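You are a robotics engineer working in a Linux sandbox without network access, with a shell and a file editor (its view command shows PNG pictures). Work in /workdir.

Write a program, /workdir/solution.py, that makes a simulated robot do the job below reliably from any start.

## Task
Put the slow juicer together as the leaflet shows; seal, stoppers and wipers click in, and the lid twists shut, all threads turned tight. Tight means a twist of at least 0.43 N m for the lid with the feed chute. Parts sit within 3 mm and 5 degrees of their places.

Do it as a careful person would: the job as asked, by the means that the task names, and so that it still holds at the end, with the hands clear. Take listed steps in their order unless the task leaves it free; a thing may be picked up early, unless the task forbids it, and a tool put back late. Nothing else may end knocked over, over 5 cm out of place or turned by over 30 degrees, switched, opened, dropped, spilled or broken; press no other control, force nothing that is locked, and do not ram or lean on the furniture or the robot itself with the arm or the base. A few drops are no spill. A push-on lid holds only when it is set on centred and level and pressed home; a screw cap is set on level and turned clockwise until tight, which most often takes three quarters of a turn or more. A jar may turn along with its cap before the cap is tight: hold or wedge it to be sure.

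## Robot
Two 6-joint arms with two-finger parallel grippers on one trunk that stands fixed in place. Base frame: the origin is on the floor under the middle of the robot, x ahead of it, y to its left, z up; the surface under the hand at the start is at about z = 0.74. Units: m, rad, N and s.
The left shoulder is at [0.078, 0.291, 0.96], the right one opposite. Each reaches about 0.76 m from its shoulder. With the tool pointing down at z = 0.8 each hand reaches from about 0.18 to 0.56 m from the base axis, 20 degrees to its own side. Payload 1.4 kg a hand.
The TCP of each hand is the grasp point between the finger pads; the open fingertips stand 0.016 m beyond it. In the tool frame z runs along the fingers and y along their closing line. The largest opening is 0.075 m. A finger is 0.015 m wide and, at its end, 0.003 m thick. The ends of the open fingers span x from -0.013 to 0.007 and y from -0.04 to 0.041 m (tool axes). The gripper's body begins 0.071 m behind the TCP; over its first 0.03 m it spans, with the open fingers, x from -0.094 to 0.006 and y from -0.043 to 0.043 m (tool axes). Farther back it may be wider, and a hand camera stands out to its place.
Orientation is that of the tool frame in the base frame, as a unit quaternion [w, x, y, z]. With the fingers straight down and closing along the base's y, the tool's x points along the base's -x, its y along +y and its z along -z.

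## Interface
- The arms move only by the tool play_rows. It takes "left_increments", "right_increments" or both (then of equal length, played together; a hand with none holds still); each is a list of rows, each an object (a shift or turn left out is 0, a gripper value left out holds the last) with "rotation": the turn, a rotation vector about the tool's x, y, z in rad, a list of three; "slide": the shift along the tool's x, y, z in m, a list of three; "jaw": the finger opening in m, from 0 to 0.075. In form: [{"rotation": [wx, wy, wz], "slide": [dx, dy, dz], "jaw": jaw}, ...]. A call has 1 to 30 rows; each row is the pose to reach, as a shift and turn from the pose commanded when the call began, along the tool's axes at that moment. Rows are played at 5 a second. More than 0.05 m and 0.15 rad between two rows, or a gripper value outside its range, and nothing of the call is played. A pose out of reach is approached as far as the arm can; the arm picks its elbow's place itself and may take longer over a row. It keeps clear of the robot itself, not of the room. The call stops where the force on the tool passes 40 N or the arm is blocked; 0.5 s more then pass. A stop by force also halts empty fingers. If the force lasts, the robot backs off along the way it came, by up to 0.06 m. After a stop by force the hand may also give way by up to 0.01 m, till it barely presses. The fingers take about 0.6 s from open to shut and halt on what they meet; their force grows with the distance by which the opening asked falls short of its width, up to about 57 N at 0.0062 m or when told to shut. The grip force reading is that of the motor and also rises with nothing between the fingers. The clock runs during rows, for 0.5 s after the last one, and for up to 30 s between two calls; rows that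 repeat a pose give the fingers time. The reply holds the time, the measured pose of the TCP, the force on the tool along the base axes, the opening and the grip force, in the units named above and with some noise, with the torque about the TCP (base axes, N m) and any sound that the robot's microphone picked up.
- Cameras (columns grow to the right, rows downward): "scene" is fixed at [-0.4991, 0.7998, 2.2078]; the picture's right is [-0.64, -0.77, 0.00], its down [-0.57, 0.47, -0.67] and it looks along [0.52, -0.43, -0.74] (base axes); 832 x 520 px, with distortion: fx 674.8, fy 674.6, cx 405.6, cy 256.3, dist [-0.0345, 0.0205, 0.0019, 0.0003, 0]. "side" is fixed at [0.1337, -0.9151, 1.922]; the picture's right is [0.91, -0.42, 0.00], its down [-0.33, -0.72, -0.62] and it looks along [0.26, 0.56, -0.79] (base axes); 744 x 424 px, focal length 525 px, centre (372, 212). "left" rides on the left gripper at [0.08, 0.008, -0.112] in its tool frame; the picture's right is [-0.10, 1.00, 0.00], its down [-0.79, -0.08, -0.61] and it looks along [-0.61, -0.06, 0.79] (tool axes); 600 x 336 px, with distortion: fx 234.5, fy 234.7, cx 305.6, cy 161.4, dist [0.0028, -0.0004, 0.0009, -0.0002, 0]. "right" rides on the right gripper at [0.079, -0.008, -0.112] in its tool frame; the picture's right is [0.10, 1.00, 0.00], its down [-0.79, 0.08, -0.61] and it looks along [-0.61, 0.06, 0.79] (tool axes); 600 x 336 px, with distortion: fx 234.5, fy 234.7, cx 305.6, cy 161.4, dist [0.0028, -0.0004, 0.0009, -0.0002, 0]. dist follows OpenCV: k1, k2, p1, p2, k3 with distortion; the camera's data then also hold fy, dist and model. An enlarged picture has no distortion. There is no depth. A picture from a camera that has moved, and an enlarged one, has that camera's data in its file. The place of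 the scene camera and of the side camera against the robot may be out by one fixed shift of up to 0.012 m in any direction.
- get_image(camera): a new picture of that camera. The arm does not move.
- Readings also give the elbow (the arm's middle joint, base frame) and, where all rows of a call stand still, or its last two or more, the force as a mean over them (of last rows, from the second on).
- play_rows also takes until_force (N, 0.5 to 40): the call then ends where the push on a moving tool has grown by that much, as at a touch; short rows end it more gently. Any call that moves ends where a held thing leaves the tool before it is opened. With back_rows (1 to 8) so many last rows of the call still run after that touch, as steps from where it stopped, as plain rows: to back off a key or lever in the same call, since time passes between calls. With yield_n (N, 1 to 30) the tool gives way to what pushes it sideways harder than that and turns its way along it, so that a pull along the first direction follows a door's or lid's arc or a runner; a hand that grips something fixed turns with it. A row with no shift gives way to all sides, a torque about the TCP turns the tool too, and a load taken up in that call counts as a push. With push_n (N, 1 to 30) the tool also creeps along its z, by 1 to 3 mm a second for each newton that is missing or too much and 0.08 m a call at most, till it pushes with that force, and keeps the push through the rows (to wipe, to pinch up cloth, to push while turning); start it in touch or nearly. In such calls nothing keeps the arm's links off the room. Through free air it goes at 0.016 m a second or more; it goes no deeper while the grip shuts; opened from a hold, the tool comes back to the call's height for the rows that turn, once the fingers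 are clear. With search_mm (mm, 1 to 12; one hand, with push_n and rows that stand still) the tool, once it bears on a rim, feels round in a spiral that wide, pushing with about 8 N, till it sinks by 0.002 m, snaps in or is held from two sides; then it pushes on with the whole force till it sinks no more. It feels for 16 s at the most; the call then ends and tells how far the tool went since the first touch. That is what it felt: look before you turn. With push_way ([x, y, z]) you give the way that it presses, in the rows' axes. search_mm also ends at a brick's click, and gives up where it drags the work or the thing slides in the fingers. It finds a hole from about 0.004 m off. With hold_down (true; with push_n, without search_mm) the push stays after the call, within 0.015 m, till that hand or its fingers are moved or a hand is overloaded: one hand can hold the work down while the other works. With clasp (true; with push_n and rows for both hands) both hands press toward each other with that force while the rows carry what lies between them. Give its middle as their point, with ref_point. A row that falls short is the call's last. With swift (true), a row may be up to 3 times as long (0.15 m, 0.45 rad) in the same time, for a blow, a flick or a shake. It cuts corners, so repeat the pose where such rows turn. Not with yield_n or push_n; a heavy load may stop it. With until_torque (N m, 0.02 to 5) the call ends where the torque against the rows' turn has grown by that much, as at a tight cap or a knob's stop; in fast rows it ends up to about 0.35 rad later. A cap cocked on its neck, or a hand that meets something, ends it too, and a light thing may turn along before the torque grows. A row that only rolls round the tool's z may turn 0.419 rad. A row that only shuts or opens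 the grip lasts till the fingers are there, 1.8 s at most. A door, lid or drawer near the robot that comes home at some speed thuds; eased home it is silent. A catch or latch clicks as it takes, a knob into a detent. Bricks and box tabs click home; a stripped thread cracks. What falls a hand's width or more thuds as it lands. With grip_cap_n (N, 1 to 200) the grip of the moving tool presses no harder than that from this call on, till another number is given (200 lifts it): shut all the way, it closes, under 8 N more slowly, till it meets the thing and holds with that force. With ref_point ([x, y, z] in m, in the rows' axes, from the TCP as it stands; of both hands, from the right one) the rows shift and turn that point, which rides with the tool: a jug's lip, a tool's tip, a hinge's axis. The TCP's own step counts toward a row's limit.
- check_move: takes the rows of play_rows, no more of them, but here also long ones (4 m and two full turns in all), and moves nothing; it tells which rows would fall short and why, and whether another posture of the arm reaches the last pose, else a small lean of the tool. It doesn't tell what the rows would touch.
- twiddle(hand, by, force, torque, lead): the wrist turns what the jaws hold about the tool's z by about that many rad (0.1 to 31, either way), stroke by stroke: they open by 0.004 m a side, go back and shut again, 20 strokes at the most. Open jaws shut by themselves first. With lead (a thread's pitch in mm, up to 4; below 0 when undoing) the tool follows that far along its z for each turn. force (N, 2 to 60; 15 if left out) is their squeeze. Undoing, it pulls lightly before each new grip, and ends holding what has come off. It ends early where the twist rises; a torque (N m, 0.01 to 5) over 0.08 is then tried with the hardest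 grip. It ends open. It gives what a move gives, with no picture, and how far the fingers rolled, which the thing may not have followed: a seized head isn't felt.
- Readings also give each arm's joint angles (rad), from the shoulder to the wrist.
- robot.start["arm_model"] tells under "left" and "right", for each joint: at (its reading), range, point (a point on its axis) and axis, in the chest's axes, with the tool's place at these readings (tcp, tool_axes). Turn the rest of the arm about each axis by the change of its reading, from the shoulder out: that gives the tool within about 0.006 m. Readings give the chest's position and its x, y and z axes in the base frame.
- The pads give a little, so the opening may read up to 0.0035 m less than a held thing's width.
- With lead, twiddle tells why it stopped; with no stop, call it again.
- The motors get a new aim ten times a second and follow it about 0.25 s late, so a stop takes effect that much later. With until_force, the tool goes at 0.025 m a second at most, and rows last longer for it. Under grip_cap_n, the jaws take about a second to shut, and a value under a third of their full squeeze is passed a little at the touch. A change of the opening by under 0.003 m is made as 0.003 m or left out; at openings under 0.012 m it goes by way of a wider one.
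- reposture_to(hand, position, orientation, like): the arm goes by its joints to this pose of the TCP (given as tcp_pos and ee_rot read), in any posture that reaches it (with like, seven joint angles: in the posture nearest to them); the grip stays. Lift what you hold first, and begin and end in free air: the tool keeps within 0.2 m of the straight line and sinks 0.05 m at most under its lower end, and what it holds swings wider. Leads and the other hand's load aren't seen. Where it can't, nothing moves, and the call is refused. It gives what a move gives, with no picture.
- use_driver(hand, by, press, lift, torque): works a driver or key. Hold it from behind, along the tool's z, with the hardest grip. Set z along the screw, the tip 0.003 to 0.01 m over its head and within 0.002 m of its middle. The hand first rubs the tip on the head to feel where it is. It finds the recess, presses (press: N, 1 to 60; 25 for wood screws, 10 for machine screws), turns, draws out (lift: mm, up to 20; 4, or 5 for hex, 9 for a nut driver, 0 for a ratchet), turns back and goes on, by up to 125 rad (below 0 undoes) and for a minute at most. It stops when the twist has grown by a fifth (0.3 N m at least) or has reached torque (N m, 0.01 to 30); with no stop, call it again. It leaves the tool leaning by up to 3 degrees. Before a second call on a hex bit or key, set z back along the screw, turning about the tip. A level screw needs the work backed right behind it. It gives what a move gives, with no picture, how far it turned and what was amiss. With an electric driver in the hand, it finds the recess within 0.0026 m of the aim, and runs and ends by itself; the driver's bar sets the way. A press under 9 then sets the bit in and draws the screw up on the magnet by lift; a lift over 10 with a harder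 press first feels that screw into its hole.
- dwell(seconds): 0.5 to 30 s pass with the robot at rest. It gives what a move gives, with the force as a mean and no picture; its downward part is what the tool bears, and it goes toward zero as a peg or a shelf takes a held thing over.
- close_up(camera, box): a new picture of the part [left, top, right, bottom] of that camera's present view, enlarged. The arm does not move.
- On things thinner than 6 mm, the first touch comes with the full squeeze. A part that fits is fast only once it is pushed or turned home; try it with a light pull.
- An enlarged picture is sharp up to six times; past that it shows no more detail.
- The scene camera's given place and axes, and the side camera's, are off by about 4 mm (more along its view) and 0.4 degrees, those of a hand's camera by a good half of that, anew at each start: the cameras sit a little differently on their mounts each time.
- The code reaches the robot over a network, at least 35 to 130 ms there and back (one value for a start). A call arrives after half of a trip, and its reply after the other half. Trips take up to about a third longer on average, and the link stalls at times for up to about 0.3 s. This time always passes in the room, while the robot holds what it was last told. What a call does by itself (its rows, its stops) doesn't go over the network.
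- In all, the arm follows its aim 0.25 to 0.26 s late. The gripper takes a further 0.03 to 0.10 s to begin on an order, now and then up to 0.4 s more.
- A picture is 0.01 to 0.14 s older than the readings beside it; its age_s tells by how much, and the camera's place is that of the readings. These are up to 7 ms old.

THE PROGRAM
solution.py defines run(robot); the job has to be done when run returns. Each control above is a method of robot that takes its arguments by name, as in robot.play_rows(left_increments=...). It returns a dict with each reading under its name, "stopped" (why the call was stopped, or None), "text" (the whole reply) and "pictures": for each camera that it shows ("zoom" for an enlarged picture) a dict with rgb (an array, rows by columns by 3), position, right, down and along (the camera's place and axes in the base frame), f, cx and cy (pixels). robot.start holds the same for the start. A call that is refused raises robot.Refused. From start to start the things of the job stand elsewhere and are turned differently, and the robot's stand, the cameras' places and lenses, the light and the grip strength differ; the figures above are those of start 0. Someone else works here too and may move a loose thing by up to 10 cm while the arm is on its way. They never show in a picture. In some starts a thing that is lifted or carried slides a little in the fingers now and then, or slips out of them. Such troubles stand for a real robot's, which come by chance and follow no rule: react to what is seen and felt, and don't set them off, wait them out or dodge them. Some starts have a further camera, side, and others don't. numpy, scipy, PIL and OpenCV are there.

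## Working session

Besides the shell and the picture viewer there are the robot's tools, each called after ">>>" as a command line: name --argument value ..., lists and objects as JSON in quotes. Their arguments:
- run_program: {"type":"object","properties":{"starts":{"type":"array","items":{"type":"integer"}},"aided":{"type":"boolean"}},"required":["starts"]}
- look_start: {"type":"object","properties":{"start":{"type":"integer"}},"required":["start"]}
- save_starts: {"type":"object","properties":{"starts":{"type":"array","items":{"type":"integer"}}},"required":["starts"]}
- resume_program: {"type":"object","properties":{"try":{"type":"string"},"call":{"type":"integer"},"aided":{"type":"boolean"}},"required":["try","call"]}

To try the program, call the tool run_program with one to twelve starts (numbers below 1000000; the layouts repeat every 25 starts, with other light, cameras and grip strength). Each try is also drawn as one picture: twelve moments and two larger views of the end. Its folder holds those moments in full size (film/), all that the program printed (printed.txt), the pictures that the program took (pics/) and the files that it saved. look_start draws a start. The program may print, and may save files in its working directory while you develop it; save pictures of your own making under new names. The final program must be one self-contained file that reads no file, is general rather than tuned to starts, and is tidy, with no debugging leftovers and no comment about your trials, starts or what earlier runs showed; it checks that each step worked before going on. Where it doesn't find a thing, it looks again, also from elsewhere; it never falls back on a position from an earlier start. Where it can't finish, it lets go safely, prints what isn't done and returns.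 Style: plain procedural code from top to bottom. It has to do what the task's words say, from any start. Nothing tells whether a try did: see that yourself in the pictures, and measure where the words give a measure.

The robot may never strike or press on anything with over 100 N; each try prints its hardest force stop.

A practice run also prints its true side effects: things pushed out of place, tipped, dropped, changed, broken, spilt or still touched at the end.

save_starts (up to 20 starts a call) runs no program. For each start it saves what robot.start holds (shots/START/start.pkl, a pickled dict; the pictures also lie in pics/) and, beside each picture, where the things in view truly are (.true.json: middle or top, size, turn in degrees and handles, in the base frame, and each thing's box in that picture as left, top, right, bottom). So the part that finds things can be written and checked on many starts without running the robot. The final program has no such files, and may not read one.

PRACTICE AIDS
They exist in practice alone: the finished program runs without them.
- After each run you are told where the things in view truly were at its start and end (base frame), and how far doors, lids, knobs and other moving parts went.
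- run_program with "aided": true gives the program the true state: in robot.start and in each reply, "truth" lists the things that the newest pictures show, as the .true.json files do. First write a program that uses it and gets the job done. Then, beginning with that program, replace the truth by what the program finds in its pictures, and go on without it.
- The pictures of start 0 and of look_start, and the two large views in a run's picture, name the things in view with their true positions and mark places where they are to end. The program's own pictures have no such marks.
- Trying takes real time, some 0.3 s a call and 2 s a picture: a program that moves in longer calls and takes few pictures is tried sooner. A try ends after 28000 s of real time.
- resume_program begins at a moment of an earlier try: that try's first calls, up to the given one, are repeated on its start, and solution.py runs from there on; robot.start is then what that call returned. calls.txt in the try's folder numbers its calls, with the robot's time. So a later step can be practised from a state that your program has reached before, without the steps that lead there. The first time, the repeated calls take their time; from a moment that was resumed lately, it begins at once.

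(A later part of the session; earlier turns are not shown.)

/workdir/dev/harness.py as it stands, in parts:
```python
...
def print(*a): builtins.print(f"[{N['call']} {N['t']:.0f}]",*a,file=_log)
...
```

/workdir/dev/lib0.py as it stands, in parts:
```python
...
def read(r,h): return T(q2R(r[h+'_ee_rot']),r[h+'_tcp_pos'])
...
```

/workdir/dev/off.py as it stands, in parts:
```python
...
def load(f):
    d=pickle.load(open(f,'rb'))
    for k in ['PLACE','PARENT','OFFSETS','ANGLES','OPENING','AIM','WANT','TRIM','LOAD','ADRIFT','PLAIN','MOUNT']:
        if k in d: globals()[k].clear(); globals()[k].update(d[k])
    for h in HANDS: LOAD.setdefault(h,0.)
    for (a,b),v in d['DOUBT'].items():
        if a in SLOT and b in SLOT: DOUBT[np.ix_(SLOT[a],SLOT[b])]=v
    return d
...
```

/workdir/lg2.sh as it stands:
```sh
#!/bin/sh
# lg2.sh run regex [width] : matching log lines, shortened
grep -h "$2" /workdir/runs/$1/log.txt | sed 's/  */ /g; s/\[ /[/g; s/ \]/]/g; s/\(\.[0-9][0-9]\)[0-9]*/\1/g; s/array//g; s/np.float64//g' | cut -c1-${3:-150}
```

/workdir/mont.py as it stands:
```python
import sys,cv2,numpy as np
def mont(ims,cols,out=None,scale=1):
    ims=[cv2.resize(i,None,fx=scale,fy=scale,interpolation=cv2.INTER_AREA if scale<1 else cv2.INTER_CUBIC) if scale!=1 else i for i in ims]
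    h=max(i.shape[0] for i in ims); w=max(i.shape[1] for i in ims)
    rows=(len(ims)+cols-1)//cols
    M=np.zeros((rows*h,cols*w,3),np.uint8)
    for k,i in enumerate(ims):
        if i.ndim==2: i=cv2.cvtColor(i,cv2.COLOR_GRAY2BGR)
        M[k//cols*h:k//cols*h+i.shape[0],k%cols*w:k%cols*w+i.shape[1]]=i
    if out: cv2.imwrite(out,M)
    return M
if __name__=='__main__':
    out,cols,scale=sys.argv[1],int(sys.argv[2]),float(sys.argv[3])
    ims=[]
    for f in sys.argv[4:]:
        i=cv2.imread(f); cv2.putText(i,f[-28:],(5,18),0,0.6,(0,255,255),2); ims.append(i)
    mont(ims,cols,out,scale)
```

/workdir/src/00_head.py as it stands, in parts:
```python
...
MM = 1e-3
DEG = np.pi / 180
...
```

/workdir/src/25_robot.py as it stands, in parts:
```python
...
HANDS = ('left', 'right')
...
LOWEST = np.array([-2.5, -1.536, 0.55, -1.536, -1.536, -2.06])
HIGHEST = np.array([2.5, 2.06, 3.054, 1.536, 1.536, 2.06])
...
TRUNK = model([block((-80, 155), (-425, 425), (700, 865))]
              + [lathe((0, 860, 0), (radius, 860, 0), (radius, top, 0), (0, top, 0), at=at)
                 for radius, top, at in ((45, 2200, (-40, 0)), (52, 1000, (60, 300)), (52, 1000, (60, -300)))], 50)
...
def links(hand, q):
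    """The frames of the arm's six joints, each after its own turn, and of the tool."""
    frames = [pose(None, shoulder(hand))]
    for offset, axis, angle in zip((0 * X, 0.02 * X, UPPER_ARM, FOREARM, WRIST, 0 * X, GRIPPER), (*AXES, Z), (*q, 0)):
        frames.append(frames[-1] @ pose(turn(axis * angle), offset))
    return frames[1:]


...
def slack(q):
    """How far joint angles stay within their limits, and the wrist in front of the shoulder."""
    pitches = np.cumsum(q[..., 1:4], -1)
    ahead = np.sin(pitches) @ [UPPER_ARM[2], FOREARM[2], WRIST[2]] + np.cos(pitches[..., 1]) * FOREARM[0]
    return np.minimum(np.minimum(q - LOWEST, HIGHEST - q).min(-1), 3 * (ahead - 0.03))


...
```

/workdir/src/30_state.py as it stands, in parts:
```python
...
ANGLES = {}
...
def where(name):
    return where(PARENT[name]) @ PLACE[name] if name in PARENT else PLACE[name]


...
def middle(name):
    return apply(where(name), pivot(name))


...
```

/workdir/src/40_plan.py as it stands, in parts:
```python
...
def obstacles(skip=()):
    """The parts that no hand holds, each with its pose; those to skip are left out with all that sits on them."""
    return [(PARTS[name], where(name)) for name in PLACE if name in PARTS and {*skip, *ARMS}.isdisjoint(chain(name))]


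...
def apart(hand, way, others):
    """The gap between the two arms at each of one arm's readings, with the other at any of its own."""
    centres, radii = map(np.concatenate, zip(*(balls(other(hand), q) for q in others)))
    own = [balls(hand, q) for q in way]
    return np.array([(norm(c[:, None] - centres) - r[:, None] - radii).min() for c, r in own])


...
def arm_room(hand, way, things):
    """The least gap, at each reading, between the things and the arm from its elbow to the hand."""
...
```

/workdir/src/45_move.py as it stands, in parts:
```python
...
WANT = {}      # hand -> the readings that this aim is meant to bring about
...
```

>>> run_program --starts '[58,67,66,56]'

```text
start 58: the program ran to its end; ended at 718 s after 789 calls; force stops 0; side effects: none; picture: runs/038_start58/film.png
truly, at the start (base frame, m): juicer motor base middle [0.435, 0.008, 0.827], turned -180.0 degrees; juice beaker middle [0.348, -0.229, 0.795], turned -92.0 degrees; foam sieve middle [0.316, -0.367, 0.762], turned -92.0 degrees; pulp cup middle [0.413, -0.369, 0.8], turned 179.0 degrees; cleaning brush middle [0.252, -0.278, 0.765], turned -2.0 degrees; juicing drum middle [0.614, 0.254, 0.786], turned -96.0 degrees; wiper frame middle [0.38, 0.455, 0.77], turned -90.0 degrees; steel strainer middle [0.339, 0.282, 0.777], turned 9.0 degrees; auger middle [0.437, -0.462, 0.773], turned -92.0 degrees; feed funnel middle [0.579, -0.429, 0.766], turned -124.0 degrees; food pusher middle [0.343, -0.575, 0.762], turned 21.0 degrees; shaft seal middle [0.262, 0.544, 0.758], turned -160.0 degrees; juice stopper middle [0.242, 0.428, 0.761], turned 127.0 degrees; pulp stopper middle [0.426, 0.364, 0.761], turned -89.0 degrees; silicone wiper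 middle [0.257, 0.31, 0.775], turned -90.0 degrees; silicone wiper middle [0.257, 0.255, 0.775], turned -90.0 degrees
truly, at the end (base frame, m): juicer motor base middle [0.435, 0.008, 0.827], turned -180.0 degrees; juice beaker middle [0.348, -0.229, 0.795], turned -92.0 degrees; foam sieve middle [0.316, -0.367, 0.762], turned -92.0 degrees; pulp cup middle [0.413, -0.369, 0.8], turned 179.0 degrees; cleaning brush middle [0.252, -0.278, 0.765], turned -2.0 degrees; juicing drum middle [0.614, 0.254, 0.786], turned -96.0 degrees; wiper frame middle [0.38, 0.455, 0.77], turned -90.0 degrees; steel strainer middle [0.339, 0.282, 0.777], turned 9.0 degrees; auger middle [0.437, -0.462, 0.773], turned -92.0 degrees; feed funnel middle [0.579, -0.429, 0.766], turned -124.0 degrees; food pusher middle [0.343, -0.575, 0.762], turned 21.0 degrees; shaft seal middle [0.262, 0.544, 0.758], turned -160.0 degrees; juice stopper middle [0.242, 0.428, 0.761], turned 127.0 degrees; pulp stopper middle [0.426, 0.364, 0.761], turned -89.0 degrees; silicone wiper middle [0.257, 0.31, 0.775], turned -90.0 degrees; silicone wiper middle [0.257, 0.255, 0.775], turned -90.0 degrees
[176] setback: the two hands find no hold on the base
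[278] setback: the two hands find no hold on the base
[374] setback: the two hands find no hold on the base
[476] setback: the two hands find no hold on the base
[580] setback: the two hands find no hold on the base
[685] setback: the two hands find no hold on the base
[787] setback: the two hands find no hold on the base
GAVE UP ('base',)

start 67: the program ran to its end; ended at 2148 s after 2411 calls; force stops 0; side effects: none; picture: runs/038_start67/film.png
truly, at the start (base frame, m): juicer motor base middle [0.504, -0.001, 0.827], turned 5.0 degrees; juice beaker middle [0.473, -0.298, 0.795], turned -118.0 degrees; foam sieve middle [0.36, -0.411, 0.762], turned -85.0 degrees; pulp cup middle [0.486, -0.435, 0.8], turned -5.0 degrees; cleaning brush middle [0.295, -0.377, 0.765], turned 5.0 degrees; juicing drum middle [0.65, 0.324, 0.786], turned 92.0 degrees; wiper frame middle [0.464, 0.461, 0.77], turned 4.0 degrees; steel strainer middle [0.452, 0.269, 0.777], turned 162.0 degrees; auger middle [0.489, -0.552, 0.773], turned -98.0 degrees; feed funnel middle [0.688, -0.508, 0.764], turned 13.0 degrees; food pusher middle [0.323, -0.556, 0.797], turned 53.0 degrees; shaft seal middle [0.315, 0.495, 0.758], turned 128.0 degrees; juice stopper middle [0.306, 0.297, 0.761], turned -123.0 degrees; pulp stopper middle [0.391, 0.141, 0.753], turned -167.0 degrees; silicone wiper middle [0.307, 0.26, 0.775], turned -90.0 degrees; silicone wiper middle [0.307, 0.205, 0.775], turned -90.0 degrees
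truly, at the end (base frame, m): juicer motor base middle [0.334, -0.081, 0.827], turned -89.0 degrees; juice beaker middle [0.33, 0.047, 0.797], turned -64.0 degrees; foam sieve middle [0.329, 0.048, 0.839], turned -47.0 degrees; pulp cup middle [0.332, -0.208, 0.802], turned 56.0 degrees; cleaning brush middle [0.28, -0.162, 0.813], turned 77.0 degrees; juicing drum middle [0.337, -0.08, 0.918], turned -90.0 degrees; wiper frame middle [0.331, -0.078, 0.917], turned -92.0 degrees; steel strainer middle [0.331, -0.078, 0.924], turned 116.0 degrees; auger middle [0.332, -0.08, 0.93], turned -28.0 degrees; feed funnel middle [0.331, -0.079, 1.027], turned 78.0 degrees; food pusher middle [0.331, -0.08, 1.011], turned 131.0 degrees; shaft seal middle [0.331, -0.079, 0.893], turned -46.0 degrees; juice stopper middle [0.332, 0.017, 0.927], turned -132.0 degrees; pulp stopper middle [0.331, -0.175, 0.927], turned 107.0 degrees; silicone wiper middle [0.333, -0.025, 0.927], turned -92.0 degrees; silicone wiper middle [0.329, -0.131, 0.927], turned -92.0 degrees
[162] setback: the drum is not where it was
[434] setback: the right hand cannot reach that far
[497] setback: the brush cannot be brought to its place in this grip
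[558] setback: there is no room to put the brush down
[644] setback: the right hand cannot reach that far
[745] setback: the right hand cannot reach that far
[833] setback: no grip brings the brush to its place
[2042] setback: the right hand was stopped on its way
DONE 2148.5

start 66: the program ran to its end; ended at 1547 s after 1596 calls; force stops 0; side effects: none; picture: runs/038_start66/film.png
truly, at the start (base frame, m): juicer motor base middle [0.542, -0.055, 0.827], turned 160.0 degrees; juice beaker middle [0.551, -0.291, 0.795], turned -90.0 degrees; foam sieve middle [0.421, -0.414, 0.762], turned -90.0 degrees; pulp cup middle [0.525, -0.399, 0.8], turned -90.0 degrees; cleaning brush middle [0.354, -0.327, 0.765], turned 0.0 degrees; juicing drum middle [0.673, 0.346, 0.786], turned 78.0 degrees; wiper frame middle [0.482, 0.428, 0.77], turned -88.0 degrees; steel strainer middle [0.468, 0.289, 0.777], turned -97.0 degrees; auger middle [0.546, -0.504, 0.773], turned -90.0 degrees; feed funnel middle [0.69, -0.483, 0.766], turned -66.0 degrees; food pusher middle [0.406, -0.533, 0.797], turned 138.0 degrees; shaft seal middle [0.342, 0.454, 0.76], turned 60.0 degrees; juice stopper middle [0.347, 0.186, 0.761], turned -151.0 degrees; pulp stopper middle [0.418, 0.172, 0.754], turned -38.0 degrees; silicone wiper middle [0.364, 0.28, 0.775], turned -88.0 degrees; silicone wiper middle [0.365, 0.225, 0.775], turned -88.0 degrees
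truly, at the end (base frame, m): juicer motor base middle [0.392, -0.051, 0.827], turned -91.0 degrees; juice beaker middle [0.39, 0.077, 0.797], turned -35.0 degrees; foam sieve middle [0.39, 0.076, 0.839], turned 16.0 degrees; pulp cup middle [0.386, -0.178, 0.802], turned -44.0 degrees; cleaning brush middle [0.336, -0.129, 0.813], turned 92.0 degrees; juicing drum middle [0.394, -0.051, 0.918], turned -92.0 degrees; wiper frame middle [0.387, -0.05, 0.917], turned -93.0 degrees; steel strainer middle [0.468, 0.289, 0.777], turned -97.0 degrees; auger middle [0.546, -0.504, 0.773], turned -90.0 degrees; feed funnel middle [0.69, -0.483, 0.766], turned -66.0 degrees; food pusher middle [0.406, -0.533, 0.797], turned 138.0 degrees; shaft seal middle [0.388, -0.05, 0.893], turned -8.0 degrees; juice stopper middle [0.39, 0.046, 0.927], turned 108.0 degrees; pulp stopper middle [0.385, -0.146, 0.927], turned 51.0 degrees; silicone wiper middle [0.389, 0.004, 0.928], turned -93.0 degrees; silicone wiper middle [0.365, 0.225, 0.775], turned -88.0 degrees
[1046] setback: no hand can press on the wiper 1
[1135] setback: no hand can press on the wiper 1
[1225] setback: no hand can press on the wiper 1
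[1320] setback: no hand can press on the wiper 1
[1416] setback: no hand can press on the wiper 1
[1499] setback: no hand can press on the wiper 1
[1594] setback: no hand can press on the wiper 1
GAVE UP ('wiper 1',)

start 56: the program ran to its end; ended at 757 s after 922 calls; force stops 0; side effects: none; picture: runs/038_start56/film.png
truly, at the start (base frame, m): juicer motor base middle [0.566, -0.034, 0.827], turned 9.0 degrees; juice beaker middle [0.569, -0.277, 0.795], turned -101.0 degrees; foam sieve middle [0.442, -0.423, 0.762], turned -83.0 degrees; pulp cup middle [0.545, -0.396, 0.8], turned -83.0 degrees; cleaning brush middle [0.366, -0.344, 0.765], turned 7.0 degrees; juicing drum middle [0.693, 0.296, 0.786], turned -92.0 degrees; wiper frame middle [0.503, 0.426, 0.77], turned -28.0 degrees; steel strainer middle [0.495, 0.237, 0.777], turned -87.0 degrees; auger middle [0.504, -0.531, 0.773], turned 33.0 degrees; feed funnel middle [0.735, -0.447, 0.766], turned 138.0 degrees; food pusher middle [0.388, -0.554, 0.797], turned -91.0 degrees; shaft seal middle [0.308, 0.337, 0.757], turned 138.0 degrees; juice stopper middle [0.433, 0.16, 0.761], turned -177.0 degrees; pulp stopper middle [0.578, 0.221, 0.761], turned -132.0 degrees; silicone wiper middle [0.355, 0.252, 0.775], turned -89.0 degrees; silicone wiper middle [0.356, 0.197, 0.775], turned -89.0 degrees
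truly, at the end (base frame, m): juicer motor base middle [0.566, -0.034, 0.827], turned 9.0 degrees; juice beaker middle [0.569, -0.277, 0.795], turned -101.0 degrees; foam sieve middle [0.442, -0.423, 0.762], turned -83.0 degrees; pulp cup middle [0.545, -0.396, 0.8], turned -83.0 degrees; cleaning brush middle [0.366, -0.344, 0.765], turned 7.0 degrees; juicing drum middle [0.693, 0.296, 0.786], turned -92.0 degrees; wiper frame middle [0.503, 0.426, 0.77], turned -28.0 degrees; steel strainer middle [0.495, 0.237, 0.777], turned -87.0 degrees; auger middle [0.504, -0.531, 0.773], turned 33.0 degrees; feed funnel middle [0.735, -0.447, 0.766], turned 138.0 degrees; food pusher middle [0.388, -0.554, 0.797], turned -91.0 degrees; shaft seal middle [0.308, 0.337, 0.757], turned 138.0 degrees; juice stopper middle [0.433, 0.16, 0.761], turned -177.0 degrees; pulp stopper middle [0.578, 0.221, 0.761], turned -132.0 degrees; silicone wiper middle [0.355, 0.252, 0.775], turned -89.0 degrees; silicone wiper middle [0.356, 0.197, 0.775], turned -89.0 degrees
[169] setback: the right hand cannot reach that far
[297] setback: the right hand cannot reach that far
[412] setback: the left hand cannot reach that far
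[541] setback: the left hand cannot reach that far
[664] setback: the right hand cannot reach that far
[793] setback: the right hand cannot reach that far
[916] setback: the left hand cannot reach that far
GAVE UP ('base',)
```

```bash
cd /workdir; for s in 58 56; do echo == $s; ./lg2.sh 038_start$s 'Setback\|stroke\|grips\|check:\|located drum\|bear\|above\|^.[0-9 ]*. at ' 130 | head -14; done; echo == 67; ./lg2.sh 038_start67 'Setback\|PART brush\|direct brush\|via \|JOLTED\|located \(drum\|brush\)\|table .\|!!.*None\|!!.*force\|review\|survey .' 150 | grep -v snap | head -60
```

```text
== 58
[96 69] located drum 0.54 0.11 [609.02 256.19 785.02] tilt 0 yaw -96
[157 187] located drum 0.59 0.1 [609.38 256.25 785.47] tilt 0 yaw -96
[170 205] check: left hand would fall short: row 5, 6 (row 5: the arm would meet the robot's body; short by 0.04 m and 0.17 rad; a
[171 205] check: left hand would fall short: row 2, 4 (row 2: the arm would meet the other arm; short by 0.05 m and 0.15 rad; anot
[172 205] check: left hand would fall short: row 2, 4 (row 2: the arm would meet the other arm; short by 0.01 m and 0.05 rad; anot
[173 205] check: left hand would fall short: row 2, 4 (row 2: the arm would meet the other arm; short by 0.02 m and 0.07 rad; anot
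[174 205] check: left hand would fall short: row 2, 4 (row 2: the arm would meet the other arm; short by 0.02 m and 0.05 rad; anot
[175 205] check: left hand would fall short: row 4 (row 4: the arm would meet the other arm; short by 0.01 m and 0.03 rad; another
[176 205] check: left hand would fall short: row 2, 4 (row 2: the arm would meet the other arm; short by 0.01 m and 0.05 rad; anot
[176 205] Setback: the two hands find no hold on the base.
[272 288] check: left hand would fall short: row 5, 6 (row 5: the arm would meet the robot's body; short by 0.04 m and 0.17 rad; a
[273 288] check: left hand would fall short: row 2, 4 (row 2: the arm would meet the other arm; short by 0.05 m and 0.15 rad; anot
[274 288] check: left hand would fall short: row 2, 4 (row 2: the arm would meet the other arm; short by 0.04 m and 0.14 rad; anot
[275 288] check: left hand would fall short: row 2 (row 2: the arm would meet the other arm; short by 0.01 m and 0.05 rad; another
== 56
[96 60] located drum 0.64 0.34 [692.24 293.25 786.12] tilt 0 yaw -92
[139 141] check: left hand would fall short: row 2, 4, 6 (row 2: the arm would meet the other arm; short by 0.03 m and 0.10 rad; a
[140 141] grips 0.07 [50. 70.]
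[140 141] stroke 15 24 [0.44 -0.05] -15.00
[169 160] Setback: the right hand cannot reach that far.
[267 238] check: left hand would fall short: row 2, 4, 6 (row 2: the arm would meet the other arm; short by 0.03 m and 0.10 rad; a
[268 238] grips 0.08 [-30. 70.]
[268 238] stroke 16 24 [0.42 -0.05] -25.00
[297 256] Setback: the right hand cannot reach that far.
[383 330] grips 0.06 [75. 35.]
[383 330] stroke 15 24 [0.43 -0.04] -15.00
[412 348] Setback: the left hand cannot reach that far.
[510 430] check: left hand would fall short: row 2, 4, 6 (row 2: the arm would meet the other arm; short by 0.03 m and 0.10 rad; a
[511 430] check: left hand would fall short: row 2, 4, 6 (row 2: the arm would meet the other arm; short by 0.03 m and 0.10 rad; a
== 67
[96 63] survey ['left mat', 'right mat', 'sieve', 'cup', 'strainer', 'funnel', 'auger', 'seal', 'juice stopper', 'pulp stopper', 'wiper 1', 'wiper 2',
[96 63] located brush 0.93 0.71 [301.81 -379.77 761.2] tilt 90 yaw -160
[96 63] located drum 0.5 0.16 [662.83 323.36 785.82] tilt 0 yaw 92
[136 143] located drum 0.51 0.18 [661.98 323.4 786.85] tilt 0 yaw 92
[137 151] CHECKPOINT survey call 137
[162 163] table drum:0.30
[162 163] Setback: the drum is not where it was.
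[258 241] survey drum:0.33 ['drum']
[258 241] located drum 0.57 0.18 [608.89 361.27 786.93] tilt 0 yaw 92
[268 264] located drum 0.57 0.19 [608.81 361.24 786.93] tilt 0 yaw 92
[381 382] direct brush 3.23
[381 382] PART brush right seat True tilts [15. 75.] [0.29 -0.16 0.75] [-0. -0. 1.]
[399 387] table funnel:0.84 pusher:0.81
[434 419] Setback: the right hand cannot reach that far.
[438 423] review [0.81 0.16 0.45 0.44 0.72 0.61 0.81 0.82 0.82 0.78 0.62 0.44 0.49 0.37]
[497 474] survey []
[497 474] Setback: the brush cannot be brought to its place in this grip.
[501 479] review [1.04 0.32 0.33 0.26 0.44 1.02 1.03 1.04 1.03 0.32 0.3 0.23 0.39 0.19]
[558 521] survey funnel:0.84 beaker:0.84 []
[558 521] Setback: there is no room to put the brush down.
[562 527] review [1.04 0.27 0.3 0.27 0.3 0.43 1.03 1.04 1.04 0.89 0.36 0.3 0.23 0.33]
[618 568] survey beaker:0.85 []
[644 587] Setback: the right hand cannot reach that far.
[648 591] review [0.85 0.54 0.64 0.36 0.62 0.65 0.85 0.86 0.84 0.78 0.61 0.54 0.49 0.41]
[707 646] survey funnel:0.84 []
[722 672] direct brush 2.68
[722 672] PART brush right seat True tilts [20. 64.] [0.29 -0.16 0.75] [0. 0. 1.]
[740 678] table funnel:0.82 beaker:0.81
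[745 685] Setback: the right hand cannot reach that far.
[833 748] survey []
[833 748] direct brush inf
[833 748] via brush inf None
[833 748] Setback: no grip brings the brush to its place.
[927 818] survey []
[927 818] direct brush 4.88
[927 818] via brush 4.53 True
[927 818] PART brush right seat True tilts [15. 74.] [0.29 -0.16 0.75] [0. 0. 1.]
[945 830] table beaker:0.82
[1025 907] table funnel:0.84 beaker:0.82
[1132 991] jolt beaker 0.37 0.53 JOLTED
[1167 1023] table funnel:0.85
[1237 1077] table funnel:0.84
[1254 1111] !! play_rows None [('the right forearm leant on something, up to 7 N', '')]
[1255 1112] !! play_rows None [('the right forearm leant on something, up to 9 N', '')]
[1293 1142] via seal 3.21 False
[1311 1152] table funnel:0.85
[1478 1316] table base:0.82
[1518 1348] table base:0.80
[1553 1382] table base:0.80
[1623 1453] table funnel:0.85
[2042 1847] Setback: the right hand was stopped on its way.
[2140 1918] survey lid:0.20 ['lid']
[2227 1982] table pusher:0.81
[2320 2069] table base:0.69
```

```bash
cd /workdir && cat dev/mock.py | cut -c1-240 | head -70
```

```text
"""python3 dev/mock.py starts...: runs solution.py (dev build) against a perfect kinematic robot, no pictures."""
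import sys,os,pickle,time
os.environ['OMP_NUM_THREADS']=os.environ['OPENBLAS_NUM_THREADS']='1'
import numpy as np
for st in sys.argv[1:]:
    d=f'/tmp/mock/000_start{st}'; os.makedirs(d,exist_ok=True); os.chdir(d)
    if os.path.exists('log.txt'): os.remove('log.txt')
    G={'MOCK':True}; exec(compile(open('/workdir/solution.py').read(),'solution.py','exec'),G)
    class Rob:
        class Refused(Exception): pass
        def __init__(s):
            s.start=pickle.load(open(f'/workdir/shots/{st}/start.pkl','rb')); s.m={h:G['read_pose'](s.start,h) for h in G['HANDS']}; s.jaw=dict.fromkeys(s.m,0.075); s.t=0; s.calls=0
        def reply(s):
            r={'stopped':None,'t':s.t,'text':''}; s.calls+=1
            for h,m in s.m.items():
                q=G['joints'](h,m)
                if h in G['LOAD']:
                    for _ in range(3): q=G['joints'](h,m)-(G['aim_for'](h,q)-q-G['TRIM'][h])
                m=G['links'](h,getattr(s,'true',{}).get(h,q))[-1]
                r.update({h+'_tcp_pos':m[:3,3].tolist(),h+'_ee_rot':np.roll(G['Rotation'].from_matrix(m[:3,:3]).as_quat(),1).tolist(),h+'_opening':max(s.jaw[h],G.get('WIDTH',{}).get(h,0)-0.001),h+'_joint angles':[0]*7,h+'_ft_force':[0,0,0],
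            return r
        def play_rows(s,**k):
            for h in s.m:
                rows=k.get(h+'_increments')
                if not rows: continue
                assert len(rows)<=30; prev=np.eye(4)
                for row in rows:
                    m=G['pose'](G['turn'](row['rotation']),row['slide']); dp=np.linalg.norm(m[:3,3]-prev[:3,3]); da=np.linalg.norm(G['turn_of'](G['inverse'](prev)@m)); prev=m
                    assert dp<=0.05 and da<=0.15,(dp,da)
                    if G['slack'](G['joints'](h,s.m[h]@m))<0: G['print']('  !! LIMIT',h,np.degrees(G['joints'](h,s.m[h]@m)))
                    s.jaw[h]=row.get('jaw',s.jaw[h])
                s.m[h]=s.m[h]@m; n=len(rows)
            s.t+=0.2*n+0.6; return s.reply()
        def reposture_to(s,hand,position,orientation,like):
            s.m[hand]=G['pose'](G['Rotation'].from_quat(np.roll(orientation,-1)).as_matrix(),position); s.t+=1; return s.reply()
        def check_move(s,**k): s.calls+=1; return {'text':''}
        def dwell(s,seconds): s.t+=seconds; return s.reply()
    def enlarge(camera,box):
        p=G['PLAIN'][camera]; k=p['size'][0]/(box[2]-box[0]); return dict(camera=camera,f=p['f']*k,centre=(p['centre']-box[:2])*k,size=p['size'],robot=G['robot_in_view'](camera))
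    def measure(views,*a,**k):
        out=dict.fromkeys(n for _,n in views); txt=[]
        for sh,n in views:
            c=len(G['edge_points'](sh,n)[0]) if sh else 0
            if c>=12: out[n]=0.7
            txt.append(f"{sh['camera'][:2] if sh else '--'}:{n}:{c}")
        G['DOUBT'][:]*=0.2
        if len(txt)<14: G['print']('  look',' '.join(txt))
        return out
    G['WIDTH']={}; _pick=G['pick']; _lg=G['let_go']; _pk=G['lower']
    def pick(hand,name,grip,width): G['WIDTH'][hand]=width; return _pick(hand,name,grip,width)
    def let_go(hand,*a):
        n=G['held_by'](hand); _lg(hand,*a); G['WIDTH'][hand]=0
        if np.linalg.norm(G['on_seat'](n)[:2,3])<0.015: m=G['on_seat'](n); G['put'](n,G['seat_of'](n)@G['standing'](None,G['heading'](m[:3,0])))
    def peck(hand,name,yaw,aside,hs,f): _pk(hand,name,yaw,aside,hs,f); G['follow']({hand:[G['WANT'][hand]]}); return hs[-1]-0.002
    _play=G['follow']
    def follow(ways,*a,**k):
        r=_play(ways,*a,**k)
        if 'down' in k: G['LINE']['robot'].true={h:w[-1] for h,w in ways.items()}; G['call']('dwell',seconds=0); G['LINE']['robot'].true={}
        return r
    G.update(follow=follow,pick=pick,let_go=let_go,lower=peck)
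    G.update(enlarge=enlarge,measure=measure,checkpoint=lambda tag:G['print']('CHECKPOINT',tag))
    r=Rob(); t=time.time(); G['run'](r); print(st,'sim',round(r.t),'calls',r.calls,'cpu',round(time.time()-t),'limit',open('log.txt').read().count('LIMIT'))
```

```bash
cd /workdir && cat > /tmp/a.py <<'E'
exec(open('/workdir/dev/off.py').read())
U=np.r_[[DEG]*6,[MM]*3,DEG,DEG]
for f in sorted(glob.glob('/workdir/ck/*_03[568].pkl')):
    d=pickle.load(open(f,'rb'))
    if d['tag'] in('survey','pusher'): print(f[12:],d['tag'],*[(d['OFFSETS'][h]/U)[:6].round(1) for h in HANDS])
for r,k in(('56',1),('56',3),('67',2),('67',5),('67',6)):
    d=load(f'/workdir/runs/038_start{r}/fail{k}.pkl'); print(r,k,*[f'{h} {(WANT[h]/DEG).round()} {slack(WANT[h]):.2f} tcp {where(h)[:3,3]} z {where(h)[:3,2]}\n' for h in HANDS])
print(LOWEST/DEG,HIGHEST/DEG)
E
python3 /tmp/a.py
```

```text
50_140.8_035.pkl survey [ 0.1  0.6  0.2  0.1 -0.4  1.6] [ 0.1  0.  -0.1  1.4 -0.5  4.4]
50_1490.6_035.pkl pusher [ 0.1  0.6  0.3  0.  -0.4  1.6] [ 0.2  0.1 -0.1  1.4 -0.5  4.5]
53_141.0_035.pkl survey [-0.2  0.7  0.1 -0.3 -1.2  0. ] [ 0.4  0.5 -0.   1.8  1.3  3.1]
53_1492.0_035.pkl pusher [-0.1  0.7  0.2 -0.3 -1.2 -0.2] [ 0.6  0.8 -0.2  1.9  1.3  3. ]
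56_139.5_038.pkl survey [-0.1  0.6 -0.2  1.5  0.4 -3.6] [ 0.1  0.3  0.2 -0.2  1.3  2.2]
57_1451.3_036.pkl pusher [-0.1  0.3  0.4  1.6 -0.1 -1.7] [ 0.1  0.6  0.3 -3.2 -0.3 -2.5]
57_148.5_036.pkl survey [-0.1  0.3  0.1  1.7 -0.2 -1.6] [ 0.1  0.4  0.2 -3.  -0.3 -2.5]
58_204.1_038.pkl survey [ 0.2  0.9  0.4  1.2 -0.4 -0.6] [-0.   0.7 -0.3  1.1 -0.3  1. ]
66_140.3_038.pkl survey [ 0.1  0.1 -0.  -1.   0.2  2.9] [-0.3  0.7  0.3  1.9 -1.1 -2.7]
67_151.4_038.pkl survey [-0.3  0.2  0.3  6.4 -0.5 -4.9] [ 0.1  0.9 -0.2 -1.5 -0.3  5. ]
67_2148.5_038.pkl pusher [-0.5  0.1  0.6  6.4 -0.2 -5.3] [ 0.1  1.1 -0.3 -1.4 -0.6  4.8]
68_112.7_036.pkl survey [-1.   0.3 -0.2  1.5 -3.8 -0.6] [ 0.1  0.3 -0.   0.1 -0.1 -1.5]
68_1465.9_036.pkl pusher [-1.   0.4  0.1  1.5 -3.9 -0.9] [ 0.   0.5  0.3 -0.1 -0.3 -1.8]
78_117.4_036.pkl survey [-0.4  0.6 -0.1 -0.1 -1.2 -0. ] [0.4 0.4 0.  1.8 1.3 3. ]
78_1407.2_036.pkl pusher [-0.5  0.7  0.2 -0.2 -1.2 -0.3] [ 0.3  0.7 -0.   1.9  1.2  2.9]
56 1 left [-27.  46.  55.  56.  47.  70.] 0.42 tcp [ 0.49 -0.02  0.95] z [-0.1  -0.75 -0.65]
 right [ 10.  75.  14.  48. -64. -42.] -0.31 tcp [ 0.65 -0.06  0.95] z [ 0.17  0.92 -0.34]

56 3 left [-18.  78.  14.  27.  60.  28.] -0.31 tcp [ 0.65 -0.02  0.95] z [ 0.15 -0.96 -0.25]
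 right [ 23.  43.  55.  70. -35. -75.] 0.32 tcp [ 0.49 -0.06  0.95] z [-0.03  0.57 -0.82]

67 2 left [-79.  22.  71.  81.  -9.  90.] 0.12 tcp [ 0.23 -0.03  1.02] z [ 0.16  0.04 -0.99]
 right [  -3.   12.  136.   52.  -76. -113.] 0.09 tcp [ 0.29 -0.17  0.89] z [-0.02  0.97 -0.24]

67 5 left [-79.  22.  70.  81.  -9.  90.] 0.12 tcp [ 0.22 -0.03  1.01] z [ 0.16  0.04 -0.99]
 right [  -2.   11.  136.   52.  -76. -113.] 0.10 tcp [ 0.29 -0.16  0.9 ] z [-0.03  0.97 -0.24]

67 6 left [  6.  -9. 106.  61.   2.  11.] 0.48 tcp [0.34 0.33 1.  ] z [ 0.25  0.01 -0.97]
 right [-48.  73.  41.  84. -18.  50.] 0.08 tcp [ 0.42 -0.57  0.79] z [ 0.06  0.42 -0.91]

[-143.24  -88.01   31.51  -88.01  -88.01 -118.03] [143.24 118.03 174.98  88.01  88.01 118.03]
```

```bash
cd /workdir && awk -F'[][ ]' '($2>=1236 && $2<=1262)||($2>=2025 && $2<=2046)' runs/038_start67/log.txt | grep -v 'settle\|jolt' | sed 's/  */ /g; s/\(\.[0-9][0-9]\)[0-9]*/\1/g' | cut -c1-170; ./lg2.sh 038_start67 'PART \(drum\|lid\)\|located lid'; cat > /tmp/a.py <<'E'
exec(open('/workdir/dev/off.py').read())
d=load(f'/workdir/runs/038_start67/fail8.pkl'); print(*[f'{h} {(WANT[h]/DEG).round()} {slack(WANT[h]):.2f} tcp {where(h)[:3,3]} z {where(h)[:3,2]}\n' for h in HANDS], d['reply']['text'][:300],middle('lid'))
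E
python3 /tmp/a.py
```

```text
[1237 1077] table funnel:0.84
[1240 1080] ov62 le drum:0.72[ 1.1 -0.6 -0. ]
[1242 1083] ov63 le drum:0.74[-0.2 0.2 0. ]
[1242 1083] above 0.93
[1243 1087] at 1.75
[1244 1089] at 2.67
[1245 1092] at 3.11
[1246 1093] width 4.0 3.4 52.2
[1248 1095] ov64 le drum:0.68[-0.9 0.2 0.4]
[1254 1111] !! play_rows None [('the right forearm leant on something, up to 7 N', '')]
[1255 1112] !! play_rows None [('the right forearm leant on something, up to 9 N', '')]
[2027 1823] table 
[2030 1826] ov149 ri lid:0.48[-0.7 0.7 0.1]
[2032 1829] ov150 ri lid:0.50[ 0.3 -0.4 0. ]
[2032 1829] above 3.97
[2034 1832] ov151 ri lid:0.50[-0. 0. -0.]
[2034 1832] above 1.67
[2035 1835] at 3.26
[2036 1838] at 1.90
[2037 1840] at 0.86
[2038 1842] width 44.8 45.19 51.3
[2040 1844] ov152 ri lid:0.52[-0.7 -0.5 0.2]
[2042 1847] !! play_rows stopped in row 8 (right hand): the held thing left the tool; the commanded pose is now the measured one [('stopped in row 8 (right hand)', 'the h
[2042 1847] Setback: the right hand was stopped on its way.
[96 63] located lid 0.65 0.57 [665.18 -205.6 780.48] tilt 4 yaw 11
[1219 1071] PART drum left seat True tilts [24. 25.] [0.34 -0.08 0.88] [0. 0. 1.]
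[2009 1819] PART lid right seat True tilts [38. 39.] [0.33 -0.08 0.95] [-0. 0. 1.]
[2140 1918] located lid 0.66 0.5 [582.35 -120.12 776.83] tilt 0 yaw 1
[2140 1918] PART lid right seat True tilts [29. 29.] [0.33 -0.08 0.95] [-0. 0. 1.]
left [  7.  -9. 106.  61.   3.  12.] 0.47 tcp [0.34 0.33 1.  ] z [ 0.25 -0.02 -0.97]
 right [22. 34. 68. 38.  3. -4.] 0.64 tcp [ 0.57 -0.11  0.97] z [ 0.63  0.19 -0.76]
 t: 1847.0
left_tcp_pos: [0.3361, 0.3344, 1.0091]
left_ee_rot: [0.185, 0.052, 0.981, 0.004]
left_ft_force: [-1.1, -0.5, 0.4]
left_moment: [0.0, 0.01, 0.01]
left_opening: 0.0086
left_gripper_force: 0.0
left_joint angles: [-0.122, -0.148, 0.0, 1.848, 1.073, 1.515, -0.218]
left_elbow: [0.041, 0.2979, 1. [ 0.57 -0.11  0.96]
```

```bash
cd /workdir && awk -F'[][ ]' '($2>=1255 && $2<=1280)' runs/038_start67/log.txt | grep -v 'settle\|jolt' | sed 's/  */ /g; s/\(\.[0-9][0-9]\)[0-9]*/\1/g' | cut -c1-150; sed -n 1249,1258p runs/038_start67/calls.txt | tr '\n' ';'; cat > /tmp/a.py <<'E'
exec(open('/workdir/dev/off.py').read())
d=pickle.load(open('/workdir/runs/038_start67/views/065.pkl','rb'))
for k,v in d['state'].items(): globals()[k].clear(); globals()[k].update(v)
for h in HANDS:
    q=ANGLES[h]; f=links(h,q)
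    print(h,(q/DEG).round(),'elbow',f[2][:3,3],'wrist',f[3][:3,3],f[4][:3,3],'tcp',f[6][:3,3],'z',f[6][:3,2])
print(apart('right',[ANGLES['right']],[ANGLES['left']]), arm_room('right',[ANGLES['right']],obstacles()),arm_room('right',[ANGLES['right']],[(TRUNK,np.eye(4))]))
E
python3 /tmp/a.py; ls runs/038_start67/pics | awk -F_ '$1>=1250 && $1<=1275' | grep png | tr '\n' ' '
```

```text
[1255 1112] !! play_rows None [('the right forearm leant on something, up to 9 N', '')]
[1270 1112] table 
[1274 1112] ov65 le,ri,sc,si drum:0.72[0.2 1.6 0.7] base:0.67[ 0. 0. -0.]
[1277 1118] ov66 le,ri drum:0.72[-1.2 -0.5 -0.5] base:0.74[-0. 0. 0.]
[1277 1118] gate h 18.6 off [2.02 5.25] rot [ 1.49 -0.26 0.03] sd 0.13
[1280 1121] ov67 le,ri drum:0.70[0.8 0.3 0.2] base:0.72[-0. 0. 0.]
[1280 1121] gate h 17.2 off [-0.81 1.57] rot [0.36 0.08 0.15] sd 0.13
1249 1095.1 s check_move;1250 1095.3 s check_move;1251 1100.8 s play_rows;1252 1104.6 s play_rows;1253 1105.2 s check_move;1254 1110.6 s play_rows;1255 1112.3 s play_rows;1256 1112.4 s close_up;1257 1112.5 s close_up;1258 1112.5 s close_up;left [-48.  35.  52.  61.  11.  33.] elbow [0.17 0.17 1.18] wrist [ 0.34 -0.01  1.25] [ 0.36 -0.04  1.18] tcp [ 0.39 -0.09  1.02] z [ 0.19 -0.51 -0.84]
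right [ 98. -23. 140.  32.  53.  48.] elbow [ 0.07 -0.38  1.2 ] wrist [ 0.04 -0.14  1.14] [ 0.03 -0.1   1.08] tcp [ 0.14 -0.05  0.96] z [ 0.75  0.42 -0.51]
[0.06] [0.21] [0.03]
1250_zoom.png 1251_zoom.png 1252_zoom.png 1253_zoom.png 1254_zoom.png 1256_zoom.png 1257_zoom.png 1259_zoom.png 1260_zoom.png 1264_zoom.png 1265_zoom.png 1275_zoom.png 
```

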